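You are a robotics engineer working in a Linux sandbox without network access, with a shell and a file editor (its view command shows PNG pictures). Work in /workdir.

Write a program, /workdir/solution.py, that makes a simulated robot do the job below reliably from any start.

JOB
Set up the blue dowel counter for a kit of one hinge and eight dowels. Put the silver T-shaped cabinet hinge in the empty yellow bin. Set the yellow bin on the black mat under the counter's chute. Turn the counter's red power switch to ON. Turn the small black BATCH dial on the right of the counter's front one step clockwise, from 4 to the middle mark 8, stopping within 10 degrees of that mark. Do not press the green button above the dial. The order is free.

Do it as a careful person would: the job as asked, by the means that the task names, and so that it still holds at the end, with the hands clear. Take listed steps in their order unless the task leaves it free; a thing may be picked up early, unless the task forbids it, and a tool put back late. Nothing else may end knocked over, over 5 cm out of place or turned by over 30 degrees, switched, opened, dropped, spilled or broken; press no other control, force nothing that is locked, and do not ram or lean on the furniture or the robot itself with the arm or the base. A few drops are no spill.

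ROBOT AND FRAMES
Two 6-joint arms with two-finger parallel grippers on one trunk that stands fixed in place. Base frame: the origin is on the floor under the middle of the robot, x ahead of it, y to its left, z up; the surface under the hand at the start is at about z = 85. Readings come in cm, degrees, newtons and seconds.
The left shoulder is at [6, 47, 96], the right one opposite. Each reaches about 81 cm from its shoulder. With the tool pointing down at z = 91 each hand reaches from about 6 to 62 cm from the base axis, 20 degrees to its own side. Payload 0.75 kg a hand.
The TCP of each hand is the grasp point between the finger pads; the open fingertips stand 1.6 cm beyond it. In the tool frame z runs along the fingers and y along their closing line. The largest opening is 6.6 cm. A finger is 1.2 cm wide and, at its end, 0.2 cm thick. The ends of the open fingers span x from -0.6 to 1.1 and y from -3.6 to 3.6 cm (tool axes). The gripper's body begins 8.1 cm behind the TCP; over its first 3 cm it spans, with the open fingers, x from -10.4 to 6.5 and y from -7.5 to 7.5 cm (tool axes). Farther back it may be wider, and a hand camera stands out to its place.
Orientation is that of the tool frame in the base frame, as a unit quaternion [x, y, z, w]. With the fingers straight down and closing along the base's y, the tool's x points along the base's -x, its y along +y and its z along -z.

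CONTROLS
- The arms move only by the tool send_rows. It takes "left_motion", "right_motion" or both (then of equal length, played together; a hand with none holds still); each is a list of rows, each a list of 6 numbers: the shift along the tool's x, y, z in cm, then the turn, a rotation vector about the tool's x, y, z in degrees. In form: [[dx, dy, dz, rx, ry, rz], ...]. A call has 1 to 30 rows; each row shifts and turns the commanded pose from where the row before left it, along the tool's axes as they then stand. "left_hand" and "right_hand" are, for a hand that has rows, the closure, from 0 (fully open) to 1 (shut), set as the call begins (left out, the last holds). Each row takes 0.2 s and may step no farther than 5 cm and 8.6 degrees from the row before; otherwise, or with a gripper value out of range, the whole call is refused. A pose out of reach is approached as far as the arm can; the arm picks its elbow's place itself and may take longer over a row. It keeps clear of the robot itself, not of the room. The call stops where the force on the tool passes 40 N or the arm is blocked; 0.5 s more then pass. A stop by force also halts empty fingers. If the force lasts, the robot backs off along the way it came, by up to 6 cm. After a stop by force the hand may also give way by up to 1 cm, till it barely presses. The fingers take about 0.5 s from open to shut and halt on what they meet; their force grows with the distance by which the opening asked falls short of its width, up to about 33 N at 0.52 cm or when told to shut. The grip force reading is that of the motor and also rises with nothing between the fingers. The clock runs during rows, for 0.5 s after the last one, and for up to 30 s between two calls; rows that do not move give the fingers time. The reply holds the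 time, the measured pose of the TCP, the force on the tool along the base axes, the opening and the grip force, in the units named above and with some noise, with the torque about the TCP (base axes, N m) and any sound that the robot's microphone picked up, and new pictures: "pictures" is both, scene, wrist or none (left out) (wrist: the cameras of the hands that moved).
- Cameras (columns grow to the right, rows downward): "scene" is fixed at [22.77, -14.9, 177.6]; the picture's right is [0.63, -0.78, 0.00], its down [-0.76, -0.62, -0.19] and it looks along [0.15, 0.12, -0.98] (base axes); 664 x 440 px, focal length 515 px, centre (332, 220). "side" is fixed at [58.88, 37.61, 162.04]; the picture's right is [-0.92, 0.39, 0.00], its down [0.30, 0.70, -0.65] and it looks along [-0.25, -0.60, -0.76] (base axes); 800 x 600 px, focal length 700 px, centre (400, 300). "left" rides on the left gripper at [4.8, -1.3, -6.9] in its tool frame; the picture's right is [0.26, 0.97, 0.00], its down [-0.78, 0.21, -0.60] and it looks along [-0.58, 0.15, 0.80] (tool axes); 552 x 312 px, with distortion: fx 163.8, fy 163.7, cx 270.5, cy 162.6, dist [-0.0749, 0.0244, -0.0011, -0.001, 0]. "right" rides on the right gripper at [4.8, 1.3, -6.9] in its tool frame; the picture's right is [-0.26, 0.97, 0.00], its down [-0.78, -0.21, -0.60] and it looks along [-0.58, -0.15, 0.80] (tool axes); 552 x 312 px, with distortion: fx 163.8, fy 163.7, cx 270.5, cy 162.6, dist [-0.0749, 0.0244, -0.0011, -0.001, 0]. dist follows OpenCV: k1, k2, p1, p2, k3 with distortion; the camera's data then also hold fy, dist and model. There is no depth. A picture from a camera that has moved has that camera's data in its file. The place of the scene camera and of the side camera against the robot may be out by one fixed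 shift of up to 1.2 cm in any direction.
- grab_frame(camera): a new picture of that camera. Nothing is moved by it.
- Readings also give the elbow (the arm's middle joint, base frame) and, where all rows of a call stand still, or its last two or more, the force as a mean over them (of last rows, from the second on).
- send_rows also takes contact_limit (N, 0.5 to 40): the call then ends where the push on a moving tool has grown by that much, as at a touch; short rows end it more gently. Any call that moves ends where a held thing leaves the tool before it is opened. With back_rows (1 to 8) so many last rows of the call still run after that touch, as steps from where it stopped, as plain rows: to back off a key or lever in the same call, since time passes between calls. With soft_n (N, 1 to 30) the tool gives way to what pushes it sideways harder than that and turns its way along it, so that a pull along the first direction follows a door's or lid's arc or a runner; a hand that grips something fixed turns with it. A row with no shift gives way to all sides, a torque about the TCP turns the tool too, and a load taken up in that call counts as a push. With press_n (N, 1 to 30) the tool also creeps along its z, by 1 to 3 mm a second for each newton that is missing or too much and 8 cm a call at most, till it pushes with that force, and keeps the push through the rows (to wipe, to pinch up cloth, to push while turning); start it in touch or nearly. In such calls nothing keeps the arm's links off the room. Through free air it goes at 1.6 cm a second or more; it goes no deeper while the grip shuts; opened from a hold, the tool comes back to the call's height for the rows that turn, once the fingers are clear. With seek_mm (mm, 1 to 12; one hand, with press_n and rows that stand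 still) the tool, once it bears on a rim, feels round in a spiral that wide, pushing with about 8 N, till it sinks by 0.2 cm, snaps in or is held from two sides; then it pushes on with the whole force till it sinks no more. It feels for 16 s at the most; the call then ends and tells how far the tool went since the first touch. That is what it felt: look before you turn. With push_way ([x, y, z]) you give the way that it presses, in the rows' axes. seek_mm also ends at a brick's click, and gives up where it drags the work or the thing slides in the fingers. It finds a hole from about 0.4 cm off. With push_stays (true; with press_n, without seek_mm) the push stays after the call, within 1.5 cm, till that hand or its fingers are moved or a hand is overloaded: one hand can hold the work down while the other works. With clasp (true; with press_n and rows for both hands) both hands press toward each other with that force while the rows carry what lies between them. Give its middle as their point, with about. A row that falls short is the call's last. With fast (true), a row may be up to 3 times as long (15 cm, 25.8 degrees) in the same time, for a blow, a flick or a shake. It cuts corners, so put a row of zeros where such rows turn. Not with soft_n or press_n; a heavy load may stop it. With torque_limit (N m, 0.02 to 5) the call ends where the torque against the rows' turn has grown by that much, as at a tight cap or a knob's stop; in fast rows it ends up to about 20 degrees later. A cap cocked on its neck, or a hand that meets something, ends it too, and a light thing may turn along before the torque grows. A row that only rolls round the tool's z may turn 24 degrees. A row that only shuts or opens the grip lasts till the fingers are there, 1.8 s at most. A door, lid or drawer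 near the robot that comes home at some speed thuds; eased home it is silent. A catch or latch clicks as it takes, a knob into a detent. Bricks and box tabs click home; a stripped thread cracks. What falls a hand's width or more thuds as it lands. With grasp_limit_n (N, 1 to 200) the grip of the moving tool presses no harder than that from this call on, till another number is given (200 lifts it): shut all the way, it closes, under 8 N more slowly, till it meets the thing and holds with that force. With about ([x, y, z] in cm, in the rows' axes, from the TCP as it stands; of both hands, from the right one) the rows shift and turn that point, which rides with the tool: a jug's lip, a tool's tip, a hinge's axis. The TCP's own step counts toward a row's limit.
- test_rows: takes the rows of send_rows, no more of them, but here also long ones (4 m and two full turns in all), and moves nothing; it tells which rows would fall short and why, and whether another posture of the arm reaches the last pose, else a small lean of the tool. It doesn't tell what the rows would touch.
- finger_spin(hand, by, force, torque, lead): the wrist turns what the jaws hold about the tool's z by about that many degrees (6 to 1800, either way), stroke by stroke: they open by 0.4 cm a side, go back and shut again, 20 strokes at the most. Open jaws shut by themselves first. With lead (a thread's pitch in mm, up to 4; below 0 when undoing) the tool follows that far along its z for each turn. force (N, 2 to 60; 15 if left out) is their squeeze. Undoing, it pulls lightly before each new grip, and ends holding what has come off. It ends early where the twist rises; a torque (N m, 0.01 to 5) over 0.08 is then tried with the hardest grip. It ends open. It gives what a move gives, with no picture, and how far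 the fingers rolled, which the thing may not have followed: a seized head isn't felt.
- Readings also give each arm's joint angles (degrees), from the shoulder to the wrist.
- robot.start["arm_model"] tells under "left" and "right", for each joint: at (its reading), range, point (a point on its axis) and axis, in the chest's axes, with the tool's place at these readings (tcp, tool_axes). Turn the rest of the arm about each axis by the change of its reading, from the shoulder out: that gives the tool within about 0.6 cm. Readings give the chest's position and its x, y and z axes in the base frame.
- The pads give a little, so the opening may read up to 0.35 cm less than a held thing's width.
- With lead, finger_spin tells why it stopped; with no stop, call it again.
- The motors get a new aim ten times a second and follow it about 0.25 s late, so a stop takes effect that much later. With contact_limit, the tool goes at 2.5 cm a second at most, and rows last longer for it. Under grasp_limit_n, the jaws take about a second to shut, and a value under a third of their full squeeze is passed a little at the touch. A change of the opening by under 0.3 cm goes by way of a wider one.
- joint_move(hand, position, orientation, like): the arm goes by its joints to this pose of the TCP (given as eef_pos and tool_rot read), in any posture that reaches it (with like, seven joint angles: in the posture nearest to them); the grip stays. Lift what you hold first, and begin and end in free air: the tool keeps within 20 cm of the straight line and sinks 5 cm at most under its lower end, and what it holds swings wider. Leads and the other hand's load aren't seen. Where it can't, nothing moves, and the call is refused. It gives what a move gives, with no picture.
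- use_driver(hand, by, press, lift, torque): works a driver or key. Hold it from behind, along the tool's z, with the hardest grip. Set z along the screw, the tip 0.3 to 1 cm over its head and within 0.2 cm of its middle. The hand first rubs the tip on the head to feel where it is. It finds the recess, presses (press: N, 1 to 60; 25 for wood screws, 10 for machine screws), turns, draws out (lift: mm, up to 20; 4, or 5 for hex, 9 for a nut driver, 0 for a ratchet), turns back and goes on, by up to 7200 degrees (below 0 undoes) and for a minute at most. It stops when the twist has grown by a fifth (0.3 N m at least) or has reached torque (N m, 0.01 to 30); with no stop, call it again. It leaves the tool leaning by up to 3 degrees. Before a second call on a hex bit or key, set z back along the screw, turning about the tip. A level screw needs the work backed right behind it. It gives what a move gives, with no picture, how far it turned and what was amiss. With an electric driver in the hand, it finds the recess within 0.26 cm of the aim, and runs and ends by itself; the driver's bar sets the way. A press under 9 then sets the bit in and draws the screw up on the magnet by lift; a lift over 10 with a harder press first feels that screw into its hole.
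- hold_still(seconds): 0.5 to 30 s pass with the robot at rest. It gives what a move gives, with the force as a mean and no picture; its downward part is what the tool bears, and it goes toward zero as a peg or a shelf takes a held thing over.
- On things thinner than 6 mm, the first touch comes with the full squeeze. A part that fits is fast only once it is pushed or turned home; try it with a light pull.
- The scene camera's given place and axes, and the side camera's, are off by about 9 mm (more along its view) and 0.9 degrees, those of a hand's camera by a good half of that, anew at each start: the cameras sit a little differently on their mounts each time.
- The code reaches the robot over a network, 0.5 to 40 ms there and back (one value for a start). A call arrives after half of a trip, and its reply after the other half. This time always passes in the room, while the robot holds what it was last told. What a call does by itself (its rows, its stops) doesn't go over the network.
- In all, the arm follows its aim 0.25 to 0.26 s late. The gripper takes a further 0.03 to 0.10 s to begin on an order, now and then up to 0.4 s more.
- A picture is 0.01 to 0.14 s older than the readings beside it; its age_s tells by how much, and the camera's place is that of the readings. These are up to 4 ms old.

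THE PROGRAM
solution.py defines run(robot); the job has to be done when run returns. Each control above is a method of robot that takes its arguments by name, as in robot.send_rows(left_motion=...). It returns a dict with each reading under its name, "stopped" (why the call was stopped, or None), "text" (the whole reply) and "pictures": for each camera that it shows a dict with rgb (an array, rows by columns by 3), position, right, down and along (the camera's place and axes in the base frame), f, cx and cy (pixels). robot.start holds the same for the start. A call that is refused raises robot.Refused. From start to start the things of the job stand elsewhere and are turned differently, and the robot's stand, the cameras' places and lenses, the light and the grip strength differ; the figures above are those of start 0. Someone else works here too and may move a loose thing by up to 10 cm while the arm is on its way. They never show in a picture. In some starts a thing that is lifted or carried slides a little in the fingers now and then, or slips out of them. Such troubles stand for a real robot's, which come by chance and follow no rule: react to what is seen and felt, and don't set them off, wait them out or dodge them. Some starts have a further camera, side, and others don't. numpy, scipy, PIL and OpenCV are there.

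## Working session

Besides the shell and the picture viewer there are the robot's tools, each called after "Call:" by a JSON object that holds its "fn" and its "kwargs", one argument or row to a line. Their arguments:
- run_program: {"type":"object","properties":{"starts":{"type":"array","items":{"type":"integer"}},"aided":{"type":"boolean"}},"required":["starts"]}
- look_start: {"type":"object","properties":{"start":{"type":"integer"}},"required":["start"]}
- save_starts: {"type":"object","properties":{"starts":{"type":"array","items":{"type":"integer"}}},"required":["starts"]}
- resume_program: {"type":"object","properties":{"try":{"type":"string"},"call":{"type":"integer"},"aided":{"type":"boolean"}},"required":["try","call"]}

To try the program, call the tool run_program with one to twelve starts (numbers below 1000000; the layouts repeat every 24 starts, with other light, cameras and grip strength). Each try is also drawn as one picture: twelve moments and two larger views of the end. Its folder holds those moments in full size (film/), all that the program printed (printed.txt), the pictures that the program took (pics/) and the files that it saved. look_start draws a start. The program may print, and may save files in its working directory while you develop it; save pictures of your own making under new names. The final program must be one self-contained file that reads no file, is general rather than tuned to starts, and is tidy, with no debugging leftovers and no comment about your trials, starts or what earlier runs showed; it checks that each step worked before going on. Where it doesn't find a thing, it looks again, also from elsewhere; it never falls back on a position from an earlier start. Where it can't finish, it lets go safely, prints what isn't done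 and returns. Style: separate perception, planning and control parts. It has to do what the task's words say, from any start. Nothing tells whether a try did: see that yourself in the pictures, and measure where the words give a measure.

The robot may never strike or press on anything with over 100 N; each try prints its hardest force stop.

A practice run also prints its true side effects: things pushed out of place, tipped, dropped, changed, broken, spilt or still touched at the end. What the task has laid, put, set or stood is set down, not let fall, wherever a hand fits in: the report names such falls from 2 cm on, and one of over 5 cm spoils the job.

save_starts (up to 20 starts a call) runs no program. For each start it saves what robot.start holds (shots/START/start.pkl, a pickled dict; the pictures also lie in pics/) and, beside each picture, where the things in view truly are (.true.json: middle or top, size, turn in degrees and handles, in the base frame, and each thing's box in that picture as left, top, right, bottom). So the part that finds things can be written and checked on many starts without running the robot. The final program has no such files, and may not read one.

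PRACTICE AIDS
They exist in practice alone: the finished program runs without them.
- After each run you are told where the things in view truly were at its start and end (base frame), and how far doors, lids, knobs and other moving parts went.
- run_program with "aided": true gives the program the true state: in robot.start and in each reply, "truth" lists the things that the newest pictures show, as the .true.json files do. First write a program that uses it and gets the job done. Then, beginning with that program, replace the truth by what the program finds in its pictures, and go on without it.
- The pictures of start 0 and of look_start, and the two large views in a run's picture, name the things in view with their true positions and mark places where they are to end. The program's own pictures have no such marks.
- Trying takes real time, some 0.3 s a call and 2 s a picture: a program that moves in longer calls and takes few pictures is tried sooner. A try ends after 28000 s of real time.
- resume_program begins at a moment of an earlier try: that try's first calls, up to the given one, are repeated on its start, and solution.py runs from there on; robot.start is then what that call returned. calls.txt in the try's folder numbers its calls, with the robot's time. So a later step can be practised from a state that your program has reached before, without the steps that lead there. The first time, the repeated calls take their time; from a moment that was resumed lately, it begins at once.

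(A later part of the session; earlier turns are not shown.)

```bash
cd /workdir/dev; cat src/10_geometry.py src/20_shapes.py src/25_chain.py
```

```text
"""Set up the dowel counter: hinge in the bin, bin on the mat, power ON, batch 8.

Lengths are in cm, angles in degrees and poses are 4 x 4 matrices. Unless said
otherwise they are in the counter's frame: the origin lies on the bench under
the middle of the counter's front, x points into the counter and z up.
"""
import itertools
from collections import Counter, namedtuple
from functools import cached_property, partial

import cv2
import numpy as np
from scipy import ndimage
from scipy.spatial.transform import Rotation


# ------------------------------------------------------------------ geometry

def frame(position=(0, 0, 0), turn=(0, 0, 0)):
    """Pose from a position and a rotation vector."""
    pose = np.eye(4)
    pose[:3, :3] = cv2.Rodrigues(np.radians(np.array(turn, float)))[0]
    pose[:3, 3] = position
    return pose


def turn_of(pose):
    return np.degrees(cv2.Rodrigues(np.ascontiguousarray(pose[:3, :3]))[0].ravel())


def yaw_of(pose):
    return np.degrees(np.arctan2(pose[1, 0], pose[0, 0]))


def inverse(pose):
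    return np.linalg.inv(pose)


def apply(pose, points):
    return np.asarray(points, float) @ pose[:3, :3].T + pose[:3, 3]


def shifted(pose, shift):
    return frame(shift) @ pose


def wrapped(angle, period=360.0):
    return (angle + period / 2) % period - period / 2


def norm(vectors):
    return np.linalg.norm(vectors, axis=-1)


def first(option):
    return option[0]


def separation(a, b):
    """Distance and angle between two poses."""
    return norm(a[:3, 3] - b[:3, 3]), norm(turn_of(inverse(a) @ b))


def between(a, b, step, swing):
    """Evenly spaced poses after a, up to and with b."""
    distance, angle = separation(a, b)
    count = max(1, int(np.ceil(max(distance / step, angle / swing))))
    shift, turn = b[:3, 3] - a[:3, 3], turn_of(inverse(a) @ b)
    return [shifted(a @ frame(turn=turn * k / count), shift * k / count) for k in range(1, count + 1)]


class Box:
    """A block with bounds in its own frame. Its tone is how warm it looks; NaN if that is unknown."""

    def __init__(self, x, y, z, tone=np.nan, pose=None):
        self.bounds = np.array([x, y, z], float)
        self.tone = tone
        self.pose = np.eye(4) if pose is None else pose

    @cached_property
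    def extent(self):
        """The least and the greatest coordinates of its corners."""
        corners = apply(self.pose, list(itertools.product(*self.bounds)))
        return np.array([corners.min(0), corners.max(0)])

    def placed(self, pose):
        return Box(*self.bounds, self.tone, pose @ self.pose)

    def blind(self, margin):
        """A grown copy that only hides what lies behind it."""
        return Box(*(self.bounds + [-margin, margin]), np.nan, self.pose)

    def local(self, points):
        return (points - self.pose[:3, 3]) @ self.pose[:3, :3]

    def distance(self, points):
        """Signed distance of points from the surface."""
        beyond = np.abs(self.local(points) - self.bounds.mean(1)) - np.ptp(self.bounds, axis=1) / 2
        return norm(np.maximum(beyond, 0)) + np.minimum(beyond.max(-1), 0)

    def hit(self, origin, rays):
        """How far rays travel before they enter the block; infinite where they miss it."""
        slope = 1 / (rays @ self.pose[:3, :3] + 1e-12)
        low, high = (self.bounds.T - self.local(origin))[:, None] * slope
        enter, leave = np.minimum(low, high).max(-1), np.maximum(low, high).min(-1)
        return np.where((enter <= leave) & (enter > 0), enter, np.inf)

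    def edges(self, spacing):
        """Points along the twelve edges, and the edges' directions there."""
        points, directions = [], []
        for axis in range(3):
            ticks = list(self.bounds)
            count = max(1, int(np.ptp(ticks[axis]) / spacing))
            ticks[axis] = np.linspace(*ticks[axis], 2 * count + 1)[1::2]
            points += itertools.product(*ticks)
            directions += [self.pose[:3, axis]] * 4 * count
        return apply(self.pose, points), np.array(directions)

    def skin(self, spacing):
        """Points that cover the surface."""
        ticks = [np.linspace(low, high, int(np.ceil((high - low) / spacing)) + 1) for low, high in self.bounds]
        points = np.array(list(itertools.product(*ticks)))
        return apply(self.pose, points[(points[..., None] == self.bounds).any((1, 2))])


def place(boxes, pose):
    return [box.placed(pose) for box in boxes]


def blind(boxes, margin):
    return [box.blind(margin) for box in boxes]


def cast(origin, rays, boxes):
    """Distance to the first block that each ray meets, and that block's tone."""
    hits = np.array([box.hit(origin, rays) for box in boxes])
    distance, tones = hits.min(0), np.array([box.tone for box in boxes])
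    return distance, np.where(np.isfinite(distance), tones[hits.argmin(0)], np.nan)


# -------------------------------------------------------------------- shapes

BLUE, GREY, WOOD, YELLOW = -0.28, 0.0, 0.21, 0.56

BENCH_HEIGHT = 85.0
BENCH = Box((-23, 60), (-150, 150), (-5, 0), WOOD)
BODY = Box((0.05, 36), (-17, 17), (0, 26), BLUE)
HOPPER = Box((-1, 36), (-17, 17), (26, 52))
MAT = Box((-22, 0), (-9, 9), (0, 0.8), GREY)
CHUTE = Box((-12, 0.1), (-3, 3), (13, 16), GREY)
DISPLAY = Box((-0.05, 0.1), (-7.45, 7.45), (19.85, 24.3), GREY)
PANELS = [Box((0, 0.1), (y - 4.05, y + 4.05), (9.95, 18.05), GREY) for y in (11.5, -11.5)]
KNOB_SPACES = [Box((-3, 0), (y - 1.7, y + 1.7), (12.3, 15.7)) for y in (11.5, -11.5)]
BUTTON = Box((-1.8, 0), (-15.5, -10.5), (19, 24.5))
LANDMARKS = [MAT, CHUTE, DISPLAY] + PANELS
BACKDROP = [BENCH, BODY, HOPPER, BUTTON] + KNOB_SPACES
STATION = LANDMARKS + BACKDROP
COUNTER = [BODY, HOPPER, CHUTE, BUTTON] + KNOB_SPACES

# The bin's frame lies under its middle, with x toward its low wall.
BIN_PLACE = frame((-11.2, 0, MAT.bounds[2, 1]))
BIN_FLOOR = 0.4
BIN_BULK = Box((-8, 8), (-7, 7), (0, 5), YELLOW)
BIN_SIDES = [Box((-8, 8), (6.8, 7), (0, 5), YELLOW), Box((-8, 8), (-7, -6.8), (0, 5), YELLOW),
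             Box((-8, -7.8), (-7, 7), (0, 5), YELLOW), Box((7.8, 8), (-7, 7), (0, 5), YELLOW)]
BIN_LOW_WALL = Box((7.8, 8), (-7, 7), (0, 2.75), YELLOW)
BIN_LABEL = Box((8, 8.05), (-5, 5), (-0.1, 2.3))
BIN = BIN_SIDES[:3] + [BIN_LOW_WALL, BIN_LABEL, Box((-8, 8), (-7, 7), (0, BIN_FLOOR), YELLOW)]

# The hinge's frame lies under the middle of its arm, with x toward the cup and its cross plate.
HINGE = [Box((-3.3, 3.6), (-0.85, 0.85), (0, 1.5)), Box((3.6, 4.8), (-1.3, 1.3), (0, 1.5)),
         Box((4.8, 7.1), (-3.1, 3.1), (0, 1.5))]
HINGE_MIDDLE = np.array([2.2, 0, 0])

# A knob's angle is that of its pointer, clockwise from straight up; rest is its first mark.
Knob = namedtuple("Knob", "name y rest wanted tolerance")
SWITCH = Knob("the power switch", 11.5, -45.0, 45.0, 7.0)
DIAL = Knob("the batch dial", -11.5, -60.0, 0.0, 5.5)
KNOB_HEIGHT, KNOB_DEPTH = 14.0, 2.75
KNOB_OPEN_GAP, KNOB_HELD_GAPS = 3.0, (0.7, 1.4)

# The middle of the fingertips in the tool frame, and the widest opening.
TIPS = np.array([0.3, 0, 1.6])
FULL_GAP = 6.6


def finger_boxes(gap):
    """The tapering fingers in the tool frame."""
    tiers = [(0.8, 0.6, -1.1, 0), (1.3, 1.1, -2.5, -1.1), (2, 1.7, -4.4, -2.5), (3.1, 2.4, -9.7, -4.4)]
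    return [Box((-half, half), sorted((side * gap / 2, side * (gap / 2 + thick))), (back, front), pose=frame(TIPS))
            for side in (-1, 1) for half, thick, back, front in tiers]


def hand_boxes(side):
    """Rail, motor, bracket and camera of a gripper, in the tool frame."""
    camera = (-2.6, 0) if side == "left" else (0, 2.6)
    return [Box((-2.7, 3.2), (-7.5, 7.5), (-10.8, -8)), Box((-3, 3), (-3, 3), (-22, -10.8)),
            Box((-11.5, -5.2), (-2.7, 2.7), (-13.5, -9.5)), Box((-5.2, -3), (-1.5, 1.5), (-14, -11.5)),
            Box((3.2, 6.7), camera, (-9, -6.6))]


def limb_box(start, end, radius):
    """A block around an arm's link."""
    length = norm(end - start)
    turn = Rotation.align_vectors([(end - start) / length], [(0, 0, 1)])[0].as_rotvec(degrees=True)
    return Box((-radius, radius), (-radius, radius), (-radius, length + radius), pose=frame(start, turn))


def level_under(point, bin_pose=None):
    """Height of what a thing stands on at this place: the bench, the mat or the floor of the bin."""
    if bin_pose is not None and inside(bin_pose, point):
        return bin_pose[2, 3] + BIN_FLOOR
    return MAT.bounds[2, 1] if MAT.distance(np.array([point[0], point[1], 0.4])) < 0 else 0.0


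def at_rest(pose, middle=(0, 0, 0), bin_pose=None):
    """The pose of a thing that lies flat on whatever is under its middle."""
    return frame((*pose[:2, 3], level_under(apply(pose, middle), bin_pose)), (0, 0, yaw_of(pose)))


def inside(bin_pose, point):
    return BIN_BULK.distance(apply(inverse(bin_pose), [point[0], point[1], bin_pose[2, 3] + 2.5])) < 0


def stands_in_place(bin_pose):
    corners = apply(bin_pose, list(itertools.product(*BIN_BULK.bounds[:2], [0])))
    return MAT.distance(corners).max() < 0.5 and separation(bin_pose, BIN_PLACE)[0] < 1.8


def holds_hinge(bin_pose, hinge):
    return all(inside(bin_pose, apply(hinge, HINGE_MIDDLE + (reach, 0, 0))) for reach in (-3.5, 3.5))


# ---------------------------------------------------------------- kinematics

def about_y(angle):
    c, s = np.cos(np.radians(angle)), np.sin(np.radians(angle))
    return np.array([[c, 0, s], [0, 1, 0], [-s, 0, c]])


def about_z(angle):
    c, s = np.cos(np.radians(angle)), np.sin(np.radians(angle))
    return np.array([[c, -s, 0], [s, c, 0], [0, 0, 1]])


class Chain:
    """One arm in the base frame. Its joints are waist, shoulder, elbow, forearm roll, wrist pitch and wrist roll."""

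    MOVING = [0, 1, 3, 4, 5, 6]

    def __init__(self, model, chest):
        _, shoulder, elbow, _, wrist, _ = np.array(model["point"])[self.MOVING]
        self.shoulder = shoulder + chest
        self.sense = np.sign(model["axis"][0][2])
        self.upper, self.fore, self.hand = norm(np.diff([shoulder, elbow, wrist, model["tcp"]], axis=0))
        outward = about_z(self.sense * model["at"][0])[:, 0]
        self.crook = np.degrees(np.arctan2((elbow - shoulder) @ outward, (elbow - shoulder)[2])) - model["at"][1]
        self.low, self.high = np.array(model["range"])[self.MOVING].T

    def links(self, q):
        """A point on each joint's axis, the axes, and the tool's pose."""
        waist = about_z(self.sense * q[0])
        fore = waist @ about_y(q[1] + q[2])
        wrist = fore @ about_z(self.sense * q[3]) @ about_y(q[4])
        elbow = self.shoulder + self.upper * (waist @ about_y(q[1] + self.crook))[:, 2]
        centre = elbow + self.fore * fore[:, 2]
        tool = np.eye(4)
        tool[:3, :3], tool[:3, 3] = wrist @ about_z(self.sense * q[5]), centre + self.hand * wrist[:, 2]
        axes = [self.sense * waist[:, 2], waist[:, 1], waist[:, 1],
                self.sense * fore[:, 2], wrist[:, 1], self.sense * wrist[:, 2]]
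        return np.array([self.shoulder, self.shoulder, elbow, centre, centre, centre]), np.array(axes), tool

    def tool(self, q):
        return self.links(q)[2]

    def solve(self, tool, bend):
        """Joint angles for a tool pose, with the wrist pitched to the side of bend; None if it is too far."""
        x, y, z = tool[:3, 3] - self.hand * tool[:3, 2] - self.shoulder
        span = np.sqrt(x * x + y * y + z * z)
        if not 10 < span < self.upper + self.fore:
            return None
        heading, slope = np.degrees([np.arctan2(y, x), np.arctan2(np.hypot(x, y), z)])
        sides = np.array([self.upper, self.fore])
        rise, fall = np.degrees(np.arccos((sides ** 2 + span ** 2 - sides[::-1] ** 2) / (2 * sides * span)))
        shoulder = slope - rise - self.crook
        m = (about_z(heading) @ about_y(slope + fall)).T @ tool[:3, :3]
        s = 1 if bend >= 0 else -1
        roll, pitch, spin = np.degrees([np.arctan2(s * m[1, 2], s * m[0, 2]),
                                        np.arctan2(s * np.hypot(m[0, 2], m[1, 2]), m[2, 2]),
                                        np.arctan2(s * m[2, 1], -s * m[2, 0])])
        return np.array([self.sense * heading, shoulder, slope + fall - shoulder,
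                         self.sense * roll, pitch, self.sense * spin])

    def slack(self, q):
        """Degrees left before a joint limit, a straight elbow, or a straight or folded wrist."""
        return min((q - self.low).min() - 3, (self.high - q).min() - 3,
                   q[2] - self.crook - 15, abs(q[4]) - 6, 105 - abs(q[4]))

    def burden(self, q):
        """The torque of the arm's own weight on each joint, in N m."""
        points, axes, tool = self.links(q)
        masses = [(2, 7.0, points[[1, 2]].mean(0)), (3, 9.0, points[[2, 3]].mean(0)),
                  (6, 6.5, apply(tool, (-0.7, 0, -11)))]
        torque = np.zeros(6)
        for carriers, weight, centre in masses:
            lever = centre - points[:carriers]
            torque[:carriers] += weight / 100 * (lever[:, 0] * axes[:carriers, 1] - lever[:, 1] * axes[:carriers, 0])
        return torque
```

```bash
cd /workdir/dev; cat src/30_view.py src/31_fingers.py src/32_register.py src/34_things.py src/36_calibration.py
```

```text
# ---------------------------------------------------------------- perception

Fit = namedtuple("Fit", "pose support count covariance")


class View:
    """A picture, its camera's given and corrected pose, and the parts of the robot that screened it."""

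    def __init__(self, picture):
        self.rgb = np.asarray(picture["rgb"], np.float32)
        axes = np.column_stack([picture["right"], picture["down"], picture["along"]])
        self.given = frame(picture["position"], turn_of(axes))
        self.pose = self.given
        self.focal = np.array([picture["f"], picture.get("fy", picture["f"])])
        self.centre = np.array([picture["cx"], picture["cy"]]) - 0.5
        self.lens = np.zeros(5) if picture.get("dist") is None else np.array(picture["dist"], float)
        self.size = np.array(self.rgb.shape[1::-1])
        red, _, blue = cv2.split(cv2.GaussianBlur(self.rgb, (0, 0), 0.7))
        self.warmth = (red - blue) / (red + blue + 20)
        self.grey = self.rgb.mean(-1)
        self.screens = []

    @property
    def eye(self):
        return self.pose[:3, 3]

    def project(self, points):
        """Pixels of points; far outside the picture for those that are behind the camera."""
        local = (np.asarray(points, float) - self.eye) @ self.pose[:3, :3]
        x, y = np.moveaxis(np.clip(local[..., :2] / np.maximum(local[..., 2:], 1e-6), -5, 5), -1, 0)
        k1, k2, p1, p2, k3 = self.lens
        r2 = x * x + y * y
        gain = 1 + r2 * (k1 + r2 * (k2 + r2 * k3))
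        bent = [x * gain + 2 * p1 * x * y + p2 * (r2 + 2 * x * x), y * gain + p1 * (r2 + 2 * y * y) + 2 * p2 * x * y]
        return np.stack(bent, -1) * self.focal + self.centre

    def shows(self, pixels, border=2):
        return ((pixels >= border) & (pixels <= self.size - 1 - border)).all(-1)

    def rays(self, points):
        """Unit vectors from the camera to points, and the points' distances."""
        distance = norm(points - self.eye)
        return (points - self.eye) / distance[..., None], distance

    def sees(self, points, boxes):
        """Which points are in the picture and not behind any of the blocks."""
        rays, distance = self.rays(points)
        return self.shows(self.project(points)) & (cast(self.eye, rays, boxes)[0] > distance - 0.15)


def sample(image, pixels):
    return ndimage.map_coordinates(image, [pixels[..., 1], pixels[..., 0]], order=1, mode="nearest")


def outline(view, boxes, others, spacing=0.5):
    """Visible points of the blocks' edges where the tone changes.

    Their directions along the edges are such that the warmer side lies on the right in the picture.
    """
    points, along = map(np.concatenate, zip(*[box.edges(spacing) for box in boxes]))
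    world = boxes + others
    rays, _ = view.rays(points)
    across = np.cross(rays, along)
    slant = norm(across)
    across *= 0.02 / (slant[:, None] + 1e-9)
    right, left = (cast(view.eye, view.rays(points + side * across)[0], world)[1] for side in (1, -1))
    keep = view.sees(points, world) & (slant > 0.2) & (np.abs(np.nan_to_num(right - left)) > 0.1)
    return points[keep], along[keep] * np.sign(right - left)[keep, None]


def nearest_edges(view, image, points, along, reach, contrast):
    """Search across an outline for the place where the image rises; gives pixels, normals, offsets, found."""
    pixels = view.project(points)
    tangent = view.project(points + 0.02 * along) - pixels
    normals = tangent[:, ::-1] * [-1, 1] / (norm(tangent)[:, None] + 1e-12)
    steps = np.arange(-reach - 1.5, reach + 1.6, 0.5)
    profile = sample(image, pixels[:, None] + normals[:, None] * steps[:, None])
    slope = 2 * ndimage.gaussian_filter1d(profile, 1.6, axis=1, order=1, mode="nearest")
    before, here, after = slope[:, :-2], slope[:, 1:-1], slope[:, 2:]
    peak = (here >= before) & (here > after) & (here > contrast)
    merit = peak * np.minimum(here, 4 * contrast) / (1 + (steps[1:-1] / reach) ** 2)
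    best = np.arange(len(points)), merit.argmax(1)
    bend = np.minimum(before[best] + after[best] - 2 * here[best], -1e-6)
    offsets = steps[1:-1][best[1]] + np.clip(0.25 * (before[best] - after[best]) / bend, -0.5, 0.5)
    return pixels, normals, offsets, peak[best] & view.shows(pixels)


def fit_outline(sights, guess, start, doubt, reaches, contrast=4.0):
    """Move a body till its outlines lie on the edges of the pictures.

    sights(pose) lists (view, image, points, along) for the body at that pose. The fit sets out from start; doubt
    tells how far the body may be from guess, along and about each of its own axes.
    """
    doubt = np.maximum(np.array(doubt, float), 1e-3)
    pose = start
    for reach in reaches:
        shifts, slopes, count = [np.zeros(0)], [np.zeros((0, 6))], 0
        for view, image, points, along in sights(pose):
            pixels, normals, offsets, found = nearest_edges(view, image, points, along, reach, contrast)
            local = apply(inverse(pose), points)
            nudged = [view.project(apply(pose @ frame(d[:3], d[3:]), local)) for d in 0.01 * np.eye(6)]
            slopes.append((100 * ((np.array(nudged) - pixels) * normals).sum(-1)).T[found])
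            shifts.append(offsets[found])
            count += len(points)
        shifts, slopes = np.concatenate(shifts), np.concatenate(slopes)
        drift = inverse(guess) @ pose
        drift, step = np.r_[drift[:3, 3], turn_of(drift)], np.zeros(6)
        for scale in np.geomspace(reach, max(0.5, reach / 6), 6):
            weight = 0.5 / (1 + ((shifts - slopes @ step) / scale) ** 2) ** 2
            stiffness = (slopes.T * weight) @ slopes + np.diag(doubt ** -2)
            step = np.linalg.solve(stiffness, (slopes.T * weight) @ shifts - drift / doubt ** 2)
        pose = pose @ frame(step[:3], step[3:])
    agree = int((np.abs(shifts - slopes @ step) < 1.3).sum())
    return Fit(pose, agree / max(count, 1), agree, np.linalg.inv(stiffness))


def fit_mount(views, mount, gap):
    """The hand camera's true pose in the tool frame, from the outline of the fingertips in its pictures."""
    points, along = [], []
    for side in (-1, 1):
        corners = np.array([(1.05, 0.95, -2.5), (0.44, 0.07, 0), (-0.44, 0.04, 0), (-1.77, 0.4, -4)])
        corners = (corners + [0, gap / 2, 0]) * [1, side, 1] + TIPS
        for a, b in zip(corners, corners[1:]):
            points += list(np.linspace(a, b, 14)[2:-2])
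            along += [side * (b - a) / norm(b - a)] * 10
    points, along = np.array(points), np.array(along)
    for view in views:
        view.pose = mount

    def sights(pose):
        return [(view, np.clip(view.grey, 45, 200), apply(pose, points), along) for view in views]

    fits = [fit_outline(sights, np.eye(4), frame(shift), (0.5, 0.5, 0.6, 0, 0, 0), (10, 6, 4, 2))
            for shift in itertools.product((-0.7, 0, 0.7), repeat=3)]
    fit = max(fits, key=lambda f: f.count)
    return fit._replace(pose=inverse(fit.pose) @ mount)


def tone_marks(view):
    """Visible points of the counter and the bench before it, their tones, and weights that balance the tones."""
    front = np.array(list(itertools.product([0], np.arange(-16, 16.1, 1.3), np.arange(1.5, 26, 1.3))))
    bench = np.array(list(itertools.product(np.arange(-21, 0, 2), np.arange(-16, 17, 2), [0.8])))
    points = np.vstack([front, bench])
    tones = cast(view.eye, view.rays(points)[0], STATION + view.screens)[1]
    keep = np.isfinite(tones)
    _, kind, counts = np.unique((tones + (points[:, 0] < 0))[keep], return_inverse=True, return_counts=True)
    return points[keep], tones[keep], 1 / (counts[kind] + 30.0)


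def tone_match(view, points, tones, weights):
    """How well the picture has the expected tones at the points, from -1 to 1."""
    pixels = view.project(points)
    match = np.clip(2 - np.abs(sample(view.warmth, pixels) - tones) / 0.07, -1, 1)
    return (match * view.shows(pixels)) @ weights / (weights.sum() + 1e-9)


def register(view, doubt, swing):
    """Correct the view's pose by the counter's landmarks; swing is how far off its aim may be."""
    guess = view.pose
    points, tones, weights = tone_marks(view)
    aims = np.linspace(-swing, swing, 13)
    turns = np.array(list(itertools.product(aims, aims, aims[::3])))
    moved = np.array([apply(guess @ frame(turn=turn) @ inverse(guess), points) for turn in turns])
    turn = turns[(tone_match(view, moved, tones, weights) - 0.002 * norm(turns)).argmax()]
    image = view.rgb[..., 0] - view.rgb[..., 2]

    # The body that is fitted is the room, as seen from a camera that stays at the guess.
    def sights(pose):
        motion = pose @ inverse(guess)
        view.pose = inverse(motion) @ guess
        points, along = outline(view, LANDMARKS, BACKDROP + view.screens)
        view.pose = guess
        return [(view, image, apply(motion, points), along @ motion[:3, :3].T)]

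    fits = [fit_outline(sights, guess, start, doubt, (12, 9, 6, 4, 3, 2))
            for start in (guess, guess @ frame(turn=turn))]
    fit = max(fits, key=lambda f: f.count)
    view.pose = guess @ inverse(fit.pose) @ guess
    return fit


def find_counter(view, robot_parts, sway):
    """The base's pose in the counter's frame, or None if it isn't seen. The camera's aim may be off by sway."""
    stands = [frame((x, y, BENCH_HEIGHT), (0, 0, yaw))
              for x in np.arange(40, 85, 1.5) for y in np.arange(-45, 45, 1.5) for yaw in (0, -12, 12)]
    stand = stands[len(stands) // 2]
    for _ in range(2):
        view.pose, view.screens = inverse(stand) @ view.given, []
        points, tones, weights = tone_marks(view)
        view.pose = view.given
        match = np.concatenate([tone_match(view, np.array([apply(s, points) for s in stands[k:k + 500]]),
                                           tones, weights) for k in range(0, len(stands), 500)])
        stand = stands[match.argmax()]
        stands = [stand @ frame((x, y, 0), (0, 0, yaw))
                  for x in np.arange(-4, 4.1, 0.8) for y in np.arange(-4, 4.1, 0.8) for yaw in range(-12, 13, 3)]
    view.pose, view.screens = inverse(stand) @ view.given, place(robot_parts, inverse(stand))
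    fit = register(view, (4, 4, 2, sway, sway, sway + 1.2), 1.5 * sway)
    base = view.pose @ inverse(view.given)
    if fit.support < 0.55 or fit.count < 90 or base[2, 2] < np.cos(np.radians(1.5 + 2 * sway)):
        return None
    origin = apply(inverse(base), (0, 0, 0))
    return inverse(frame((origin[0], origin[1], BENCH_HEIGHT), (0, 0, -yaw_of(base))))


CELL = 0.2
GRID = np.stack(np.meshgrid(np.arange(-34, 26, CELL), np.arange(-36, 60, CELL), indexing="ij"), -1)


def grid_points(height, stride=1):
    places = GRID[stride // 2::stride, stride // 2::stride]
    heights = np.broadcast_to(height, GRID.shape[:2])[stride // 2::stride, stride // 2::stride]
    return np.dstack([places, heights])


def spread_out(coarse):
    return cv2.resize(coarse.astype(np.float32), GRID.shape[1::-1], interpolation=cv2.INTER_LINEAR)


def top_view(views, evidence, heights, screens):
    """Map of the bench, from -1 to 1, of where the views show a thing at all of these heights; 0 where unseen."""
    total, weights = np.zeros(GRID.shape[:2], np.float32), np.zeros(GRID.shape[:2], np.float32)
    for view in views:
        image = evidence(view)
        value = np.min([sample(image, view.project(grid_points(h))) for h in heights], 0)
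        coarse = [grid_points(h, 4) for h in heights]
        seen = np.all([view.sees(c.reshape(-1, 3), screens + view.screens) for c in coarse], 0)
        detail = np.clip(view.focal[0] / norm(coarse[0] - view.eye) / 4, 1, 3) ** 2
        weight = spread_out(seen.reshape(detail.shape) * detail)
        total += weight * value
        weights += weight
    return total / np.maximum(weights, 1)


def match_shape(chart, shape, rim, yaws, bias):
    """Where a footprint best fits a map: filled, with an empty rim around it. Gives its pose and a score up to 1.

    What is seen to speak against a pose counts more than what speaks for it.
    """
    half = int((max(np.abs(box.bounds[:2]).max() for box in shape) * 1.4 + rim) / CELL)
    ticks = np.arange(-half, half + 1) * CELL
    patch = np.stack(np.meshgrid(ticks, ticks, [0.7], indexing="ij"), -1)[:, :, 0]
    present, absent = np.minimum(chart, 1.8 * chart), np.minimum(-chart, -1.4 * chart)

    def mean_over(values, area):
        return cv2.filter2D(values, -1, (area / area.sum()).astype(np.float32), borderType=cv2.BORDER_CONSTANT)

    def best_at(yaw):
        distance = np.min([box.distance(patch @ about_z(yaw)) for box in shape], 0)
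        filled = np.clip(0.5 - distance / CELL, 0, 1)
        around = np.clip(0.5 + (rim - distance) / CELL, 0, 1) - filled
        score = (mean_over(present, filled) + mean_over(absent, around)) / 2 + bias
        cell = np.unravel_index(score.argmax(), score.shape)
        return float(score[cell]), yaw, cell

    _, rough, _ = max(map(best_at, yaws))
    score, yaw, cell = max(map(best_at, rough + np.arange(-4.5, 5, 1.5)))
    return frame((*GRID[cell], 0), (0, 0, yaw)), score


def plain_warmth(view):
    """The picture's warmth less its colour cast, which the bench and the mat tell."""
    points = grid_points(0.0, 10).reshape(-1, 3)
    tones = cast(view.eye, view.rays(points)[0], STATION + view.screens)[1]
    pixels = view.project(points)
    excess = (sample(view.warmth, pixels) - tones)[view.shows(pixels) & np.isin(tones, (GREY, WOOD))]
    excess = excess[np.abs(excess) < 0.13]
    return view.warmth - (np.median(excess) if len(excess) > 15 else 0)


def yellowness(view):
    red, green, _ = cv2.split(view.rgb)
    warm = np.clip((plain_warmth(view) - (WOOD + YELLOW) / 2) / 0.08, -1, 1)
    return np.where((green > 0.5 * red) & (green < 1.1 * red), warm, -1)


def fit_bin(views, guess, doubt):
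    images = [view.rgb[..., 0] - 1.7 * view.rgb[..., 2] for view in views]

    def sights(pose):
        return [(view, image, *outline(view, place(BIN, pose), STATION + view.screens))
                for view, image in zip(views, images)]

    return fit_outline(sights, guess, guess, doubt, (12, 9, 6, 4, 2), 6)


def bin_cover(views, pose):
    """By how many square cm the pictures are more yellow than not where they should show the bin at this pose."""
    ticks = np.arange(-13, 13, 0.3)
    points = apply(pose @ frame(turn=(0, 0, 23)), list(itertools.product(ticks, ticks, [2.5])))
    cover = 0.0
    for view in views:
        rays, _ = view.rays(points)
        distance, tones = cast(view.eye, rays, place(BIN, pose))
        surface = view.eye + rays[tones == YELLOW] * distance[tones == YELLOW, None]
        surface = surface[view.sees(surface, COUNTER + view.screens)]
        cover += 0.3 ** 2 * sample(yellowness(view), view.project(surface)).sum()
    return cover


def find_bin(views, last):
    """The pose of the bin where it stands on the bench or the mat, or None. Where it was last is tried as well."""
    chart = top_view(views, yellowness, [1.0, 3.5], STATION)
    pose, score = match_shape(chart, [BIN_BULK], 1.5, range(0, 180, 6), 0)
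    guesses = [(1.0, at_rest(pose) @ frame(turn=(0, 0, yaw))) for yaw in (0, 90, 180, 270) if score > 0.3]
    if last is not None:
        guesses.append((1.01, at_rest(last)))
    fits = [(favour, fit_bin(views, guess, (1.5, 1.5, 0, 0, 0, 6))) for favour, guess in guesses]
    cover, pose = max(((favour * bin_cover(views, fit.pose), fit.pose) for favour, fit in fits
                       if fit.count > 25 and fit.support > 0.3), key=first, default=(0, None))
    return pose if cover > 50 else None


def metal_evidence(view):
    """Bare metal is less warm than wood and lighter than the mat."""
    warmth, mat = plain_warmth(view), MAT.skin(1.0)
    pixels = view.project(mat[view.sees(mat, STATION + view.screens)])
    greys = sample(view.grey, pixels)[sample(warmth, pixels) < WOOD / 2]
    dark = np.percentile(greys, 40) if len(greys) > 60 else 0.35 * np.median(view.grey)
    light = np.log((cv2.GaussianBlur(view.grey, (0, 0), 0.6) + 5) / (dark + 5))
    return np.clip(np.minimum((light - 0.27) / 0.12, (0.12 - warmth) / 0.04), -1, 1)


def find_hinge(views, bin_pose, last):
    """The hinge's pose on the mat, on the bench or in the bin, or None. Where it was last, a part of it will do."""
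    flat = grid_points(0.4)
    away = norm(GRID - (MAT.bounds[:2].mean(1) if last is None else last[:2, 3]))
    bias = 0.08 * (away < 1.5) * (last is not None) - 0.015 * np.clip(away - 20, 0, 12)
    bias -= 0.1 * np.maximum(BENCH.distance(flat) - 3, 0)
    screens = blind(COUNTER, 0.4)
    chart = top_view(views, metal_evidence, [np.clip(2.3 - 0.2 * MAT.distance(flat), 1.1, 1.9)],
                     screens + ([] if bin_pose is None else [BIN_BULK.blind(0.3).placed(bin_pose)]))
    if bin_pose is not None:
        within = BIN_BULK.placed(bin_pose).distance(grid_points(bin_pose[2, 3] + 2.5)) < -0.3
        chart[within] = top_view(views, lambda view: -yellowness(view), [bin_pose[2, 3] + BIN_FLOOR + 1.1],
                                 screens + place(BIN_SIDES, bin_pose))[within]
    pose, score = match_shape(chart, HINGE, 1.0, range(0, 360, 8), bias)
    return at_rest(pose, HINGE_MIDDLE, bin_pose) if score > 0.45 else None


def find_clutter(views, known):
    """Map of the distance to whatever else lies on the bench."""
    def bare(view):
        return np.clip((plain_warmth(view) - WOOD / 2) / 0.04, -1, 1)

    chart = top_view(views, bare, [0.5], blind(COUNTER + [MAT] + known, 1.0))
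    taken = ndimage.binary_opening((chart < -0.3) & (GRID[..., 0] > BENCH.bounds[0, 0]), iterations=2)
    return ndimage.distance_transform_edt(~taken) * CELL if taken.any() else np.full(taken.shape, 99.0)


def read_knob(view, knob):
    """The angle of the white pointer on a knob's front, or None if it doesn't stand out."""
    angles = np.arange(-100, 100.1, 0.5)

    def line(offset, first, last):
        return np.linspace((-KNOB_DEPTH, offset, first), (-KNOB_DEPTH, offset, last), 8)

    lines = np.array([line(0, 0.8, 1.4), line(-0.29, 0.7, 1.4), line(0.29, 0.7, 1.4), line(0, -1.3, 0.4)])
    points = np.array([apply(frame((0, knob.y, KNOB_HEIGHT), (angle, 0, 0)), lines) for angle in angles])
    pointer, left, right, blade = sample(view.rgb[..., 1], view.project(points)).mean(-1).T
    ridge = ndimage.gaussian_filter1d(pointer - (left + right) / 2, 4)
    best = (ridge - np.abs(left - right) / 2).argmax()
    best = np.where(np.abs(angles - angles[best]) <= 5, ridge, -np.inf).argmax()
    plain = pointer[best] > 1.25 * max(left[best], right[best], blade[best]) + 5
    return angles[best] if plain and view.shows(view.project(points[best])).all() else None


class Calibration:
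    """Kalman filter for where an arm's tool truly is at given joint readings.

    Its state is the base's shift and yaw, an offset for each joint, and a small rest that only holds nearby.
    """

    DOUBT = np.array([1.5, 1.5, 0.4, 0.7] + [1.5, 0.8, 1.0, 4.0, 3.0, 4.0] + [0.2] * 3 + [0.5] * 3)

    def __init__(self, chain, base):
        self.chain, self.base = chain, base
        self.state = np.zeros(16)
        self.covariance = np.diag(self.DOUBT ** 2)
        self.sightings = []

    @property
    def ready(self):
        return len(self.sightings) >= 2

    def parts(self, state):
        base = frame(state[:3], (0, 0, state[3])) @ self.base
        return base, state[4:10], frame(state[10:13], state[13:])

    def tool(self, q, nudge=0):
        base, offsets, rest = self.parts(self.state + nudge)
        return base @ self.chain.tool(q + offsets) @ rest

    def skeleton(self, q):
        """Shoulder, elbow and wrist."""
        base, offsets, _ = self.parts(self.state)
        return apply(base, self.chain.links(q + offsets)[0][1:4])

    def joints(self, tool, bend):
        base, offsets, rest = self.parts(self.state)
        q = self.chain.solve(inverse(base) @ tool @ inverse(rest), bend)
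        return None if q is None else q - offsets

    def learn(self, q, mount, camera, covariance):
        """Take in a measured pose of the hand camera, unless it is implausible."""
        def miss(pose):
            change = inverse(self.tool(q) @ mount) @ pose
            return np.r_[change[:3, 3], turn_of(change)]

        distance, angle = separation(self.sightings[-1], camera) if self.sightings else (0, 0)
        kept = np.r_[np.ones(10), np.full(6, np.exp(-distance / 20 - angle / 60))]
        self.state = self.state * kept
        self.covariance = self.covariance * np.outer(kept, kept) + np.diag((1 - kept ** 2) * self.DOUBT ** 2)
        slopes = np.column_stack([100 * miss(self.tool(q, nudge) @ mount) for nudge in 0.01 * np.eye(16)])
        weight = np.linalg.inv(slopes @ self.covariance @ slopes.T + covariance)
        surprise = miss(camera)
        if surprise @ weight @ surprise > 45:
            return False
        gain = self.covariance @ slopes.T @ weight
        self.state = self.state + gain @ surprise
        self.covariance = self.covariance - gain @ slopes @ self.covariance
        self.sightings.append(camera)
        return True
```

```bash
cd /workdir/dev; cat build.py devlog.py noside.py summ.py ed.py; ls /workdir /workdir/runs /workdir/runs/008* | head -60
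```

```text
import glob,sys
s=''.join(open(f).read() for f in sorted(glob.glob('/workdir/dev/src/*.py'))).rstrip()+'\n'
for extra in sys.argv[1:]: s+='\n\n'+open('/workdir/dev/'+extra).read()
open('/workdir/solution.py','w').write(s); compile(s,'solution.py','exec'); print(len(s.splitlines()),'lines')
# ---- development logging
import pickle as _pk, time as _tm, traceback as _tb
np.set_printoptions(suppress=True, linewidth=200)
_L = []; _S = dict(C=None, truth={}, n=0, f=None)
def _p(*a):
    if _S['f'] is None: _S['f'] = open('dev.txt', 'w')
    print(*a, file=_S['f'], flush=True)
def _wrap(owner, name, after):
    fn = owner[name] if isinstance(owner, dict) else getattr(owner, name)
    def w(*a, **k):
        t0 = _tm.process_time(); r = fn(*a, **k); _S['dt'] = _tm.process_time() - t0
        after(r, *a, **k); return r
    if isinstance(owner, dict): owner[name] = w
    else: setattr(owner, name, w)
def _truth(r):
    for t in r.get('truth') or []:
        _S['truth'][t['name']] = t
        if t['name'] == 'dowel counter mat': _S['C'] = frame([t['top'][0] + 11, t['top'][1], 85])
def _tp(n, dy):
    t = _S['truth'].get(n)
    return '-' if t is None or _S['C'] is None else f"{apply(inverse(_S['C']), t['centre']).round(1)} {wrapped(t['yaw'] + dy):.0f}"
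def _ps(p): return 'None' if p is None else f"{p[:3,3].round(2)} {yaw_of(p):.0f}"
def _call(r, link, control, **k):
    _truth(r)
    if r.get('stopped') or any(w in r['text'] for w in ('sound', 'click', 'thud')): _p('   !!', control, r.get('stopped'), [l for l in r['text'].splitlines() if not l.startswith(('left', 'right', 'chest', 'truth'))][:6])
_wrap(Link, 'call', _call)
def _pic(v, link, cam):
    v.name = cam; v.n = len(_L); v.readings = {k: x for k, x in link.readings.items() if k not in ('pictures', 'text', 'truth')}; v.truth = dict(_S['truth']); _L.append(v)
_wrap(Link, 'picture', _pic)
def _fol(r, h, path, *a, **k):
    want = h.calibration.tool(path[-1]); t = h.tool
    _p(f"   t{h.link.readings['t']:.0f} {h.side[0]} follow {len(path)} at {t[:3,3].round(1)} err {(t-want)[:3,3].round(2)} {separation(t,want)[1]:.1f} dq {(path[-1]-h.q).round(1)} F {h.read('force')} trim {h.trim.round(1)}")
_wrap(Hand, 'follow', _fol)
_wrap(Hand, 'swing', lambda r, h, *q: _p(f"   t{h.link.readings['t']:.0f} {h.side[0]} swing {len(q)} to {h.q.round(0)} at {h.tool[:3,3].round(1)} dq {(q[-1]-h.q).round(1)}"))
_wrap(Hand, 'grip', lambda r, h, g, *a, **k: _p(f"   {h.side[0]} grip {g} gap {h.gap} f {h.read('grip_force')} F {h.read('force')}"))
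_wrap(globals(), 'register', lambda f, v, *a: _S.update(reg=f, regpose=v.pose))
_learn = Calibration.learn
def _l(c, q, m, cam, cov):
    d = separation(c.tool(q), cam @ inverse(m)); ok = _learn(c, q, m, cam, cov)
    _S['learn'] = f"surprise {d[0]:.2f} {d[1]:.1f} ok {ok} left {np.round(separation(c.tool(q), cam @ inverse(m)),2)}"; return ok
Calibration.learn = _l
_wrap(Hand, 'look', lambda v, h, *a: _p(f"  look #{v.n} {h.side[0]} sup {_S['reg'].support:.2f} n {_S['reg'].count} {_S.pop('learn','')} st {h.calibration.state[:10].round(1)}"))
_wrap(globals(), 'fit_mount', lambda f, v, m, g: _p(f"  mount sup {f.support:.2f} d {(f.pose-m)[:3,3].round(2)}"))
_wrap(globals(), 'find_counter', lambda b, v, *a: _p(f"  counter #{v.n} {v.name} {_ps(b)} sup {_S['reg'].support:.2f} n {_S['reg'].count}"))
_wrap(globals(), 'find_bin', lambda b, vs, *a: _p(f"  bin {[v.n for v in vs]} {_ps(b)} true {_tp('counting bin', -90)} {_S['dt']:.1f}s"))
_wrap(globals(), 'match_shape', lambda r, *a: _S.update(match=r))
_wrap(globals(), 'find_hinge', lambda r, vs, *a: _p(f"  hinge {_ps(r)} sc {_S['match'][1]:.2f} true {_tp('cup hinge', 180)} {_S['dt']:.1f}s"))
_wrap(globals(), 'read_knob', lambda a, v, k: _p(f"  knob #{v.n} {k.name} {a}"))
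def _pl(p): return 'NONE' if p.cost == np.inf else f"{p.cargo.name} {p.arm.side} cost {p.cost:.1f} z {p.grasp.tool[:3,2].round(2)} y {p.grasp.tool[:3,1].round(2)} goal {_ps(p.route[-1])}"
_wrap(globals(), 'plan_move', lambda p, arms, c, *a, **k: _p(f" plan {c.name}:", _pl(p), f"{_S['dt']:.1f}s"))
_wrap(globals(), 'adapt', lambda p, *a: _p(f"  adapt", _pl(p)))
_wrap(globals(), 'plan_turn', lambda p, arms, k, *a: _p(f" plan {k.name}", p.arm and (p.arm.side, round(float(p.cost), 1), p.bend, np.array(p.lean))))
_wrap(Hand, 'twist', lambda r, *a: _p("  twist felt", r))
_wrap(Setback, '__init__', lambda r, s, *a: _p(' SETBACK', *a))
_run = run
def run(robot):
    _truth(robot.start)
    try: _run(robot)
    except Exception: _p(_tb.format_exc()); raise
    finally:
        _pk.dump([dict(name=v.name, rgb=v.rgb.astype(np.uint8), pose=v.pose, given=v.given, focal=v.focal, centre=v.centre, lens=v.lens, readings=v.readings, truth=v.truth,
                       screens=[(b.bounds, b.pose) for b in v.screens]) for v in _L], open('views.pkl', 'wb'))
        _p('cpu', _tm.process_time(), 'cams', list(robot.start['pictures']))
_run2 = run
def run(robot):
    robot.start['pictures'].pop('side', None)
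    _run2(robot)
import sys,re,glob,numpy as np
for f in sorted(glob.glob(f'/workdir/runs/{sys.argv[1]}*/dev.txt')):
    L=open(f).read().splitlines(); print('==',f.split('/')[3],L[-1][:60])
    def v(s): return np.array([float(x) for x in s.split()])
    eb=[];eh=[]
    for l in L:
        m=re.match(r'  (bin|hinge) (?:\[[\d, ]*\] )?\[(.*?)\] (-?\d+) (?:sc (\S+) )?true \[(.*?)\] (-?\d+)',l)
        if m:
            d=np.linalg.norm((v(m[2])-v(m[5]))[:2]); p=180 if m[1]=='bin' else 360; a=abs((int(m[3])-int(m[6])+p/2)%p-p/2)
            (eb if m[1]=='bin' else eh).append(f'{d:.1f}'+(f'/{a:.0f}' if a>4 else '')+(f'({m[4][1:]})' if m[4] and float(m[4])<.6 else ''))
        elif re.match(r'  (bin|hinge) ',l): (eb if l[2]=='b' else eh).append('None')
        if 'SETBACK' in l or 'Error' in l or 'ok False' in l or 'thud' in l or 'adapt NONE' in l: print('  ',l.strip()[:150])
    print('   plans',' '.join(re.sub(r' plan the (\w+): the (\w)\w+ (\w)\w+ cost (\S+).*',r'\2\3\4',l) for l in L if re.match(r' plan the (hinge|bin):',l)),
      '| knobs',' '.join(l.split()[-1] for l in L if l.startswith('  knob')),'| gaps',' '.join(l.split()[4] for l in L if ' grip 0 ' in l))
    print('   bin',' '.join(eb),'| hinge',' '.join(eh))
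def edit(p,*pairs):
    s=open(p).read()
    for a,b in pairs:
        if isinstance(a,tuple):
            i=s.index(a[0]); j=s.index(a[1],i) if a[1] else len(s); s=s[:i]+b+s[j:]
        else:
            assert s.count(a)==1,(p,a,s.count(a)); s=s.replace(a,b)
    open(p,'w').write(s)
/workdir:
dev
pics
runs
shots
solution.py
start0

/workdir/runs:
003_start1
004_start12
004_start16
004_start3
004_start4
005_start4
006_start0
006_start10
006_start19
006_start2
006_start20
006_start5
006_start6
006_start7
007_start0
007_start1
007_start20
007_start5
008_start50
008_start51
008_start54
008_start56
008_start58
008_start62
008_start66
008_start67
008_start70
008_start71

/workdir/runs/008_start50:
calls.txt
dev.txt
film
film.png
pics
printed.txt
solution.py
views.pkl

/workdir/runs/008_start51:
calls.txt
dev.txt
film
film.png
pics
printed.txt
solution.py
views.pkl

/workdir/runs/008_start54:
calls.txt
```

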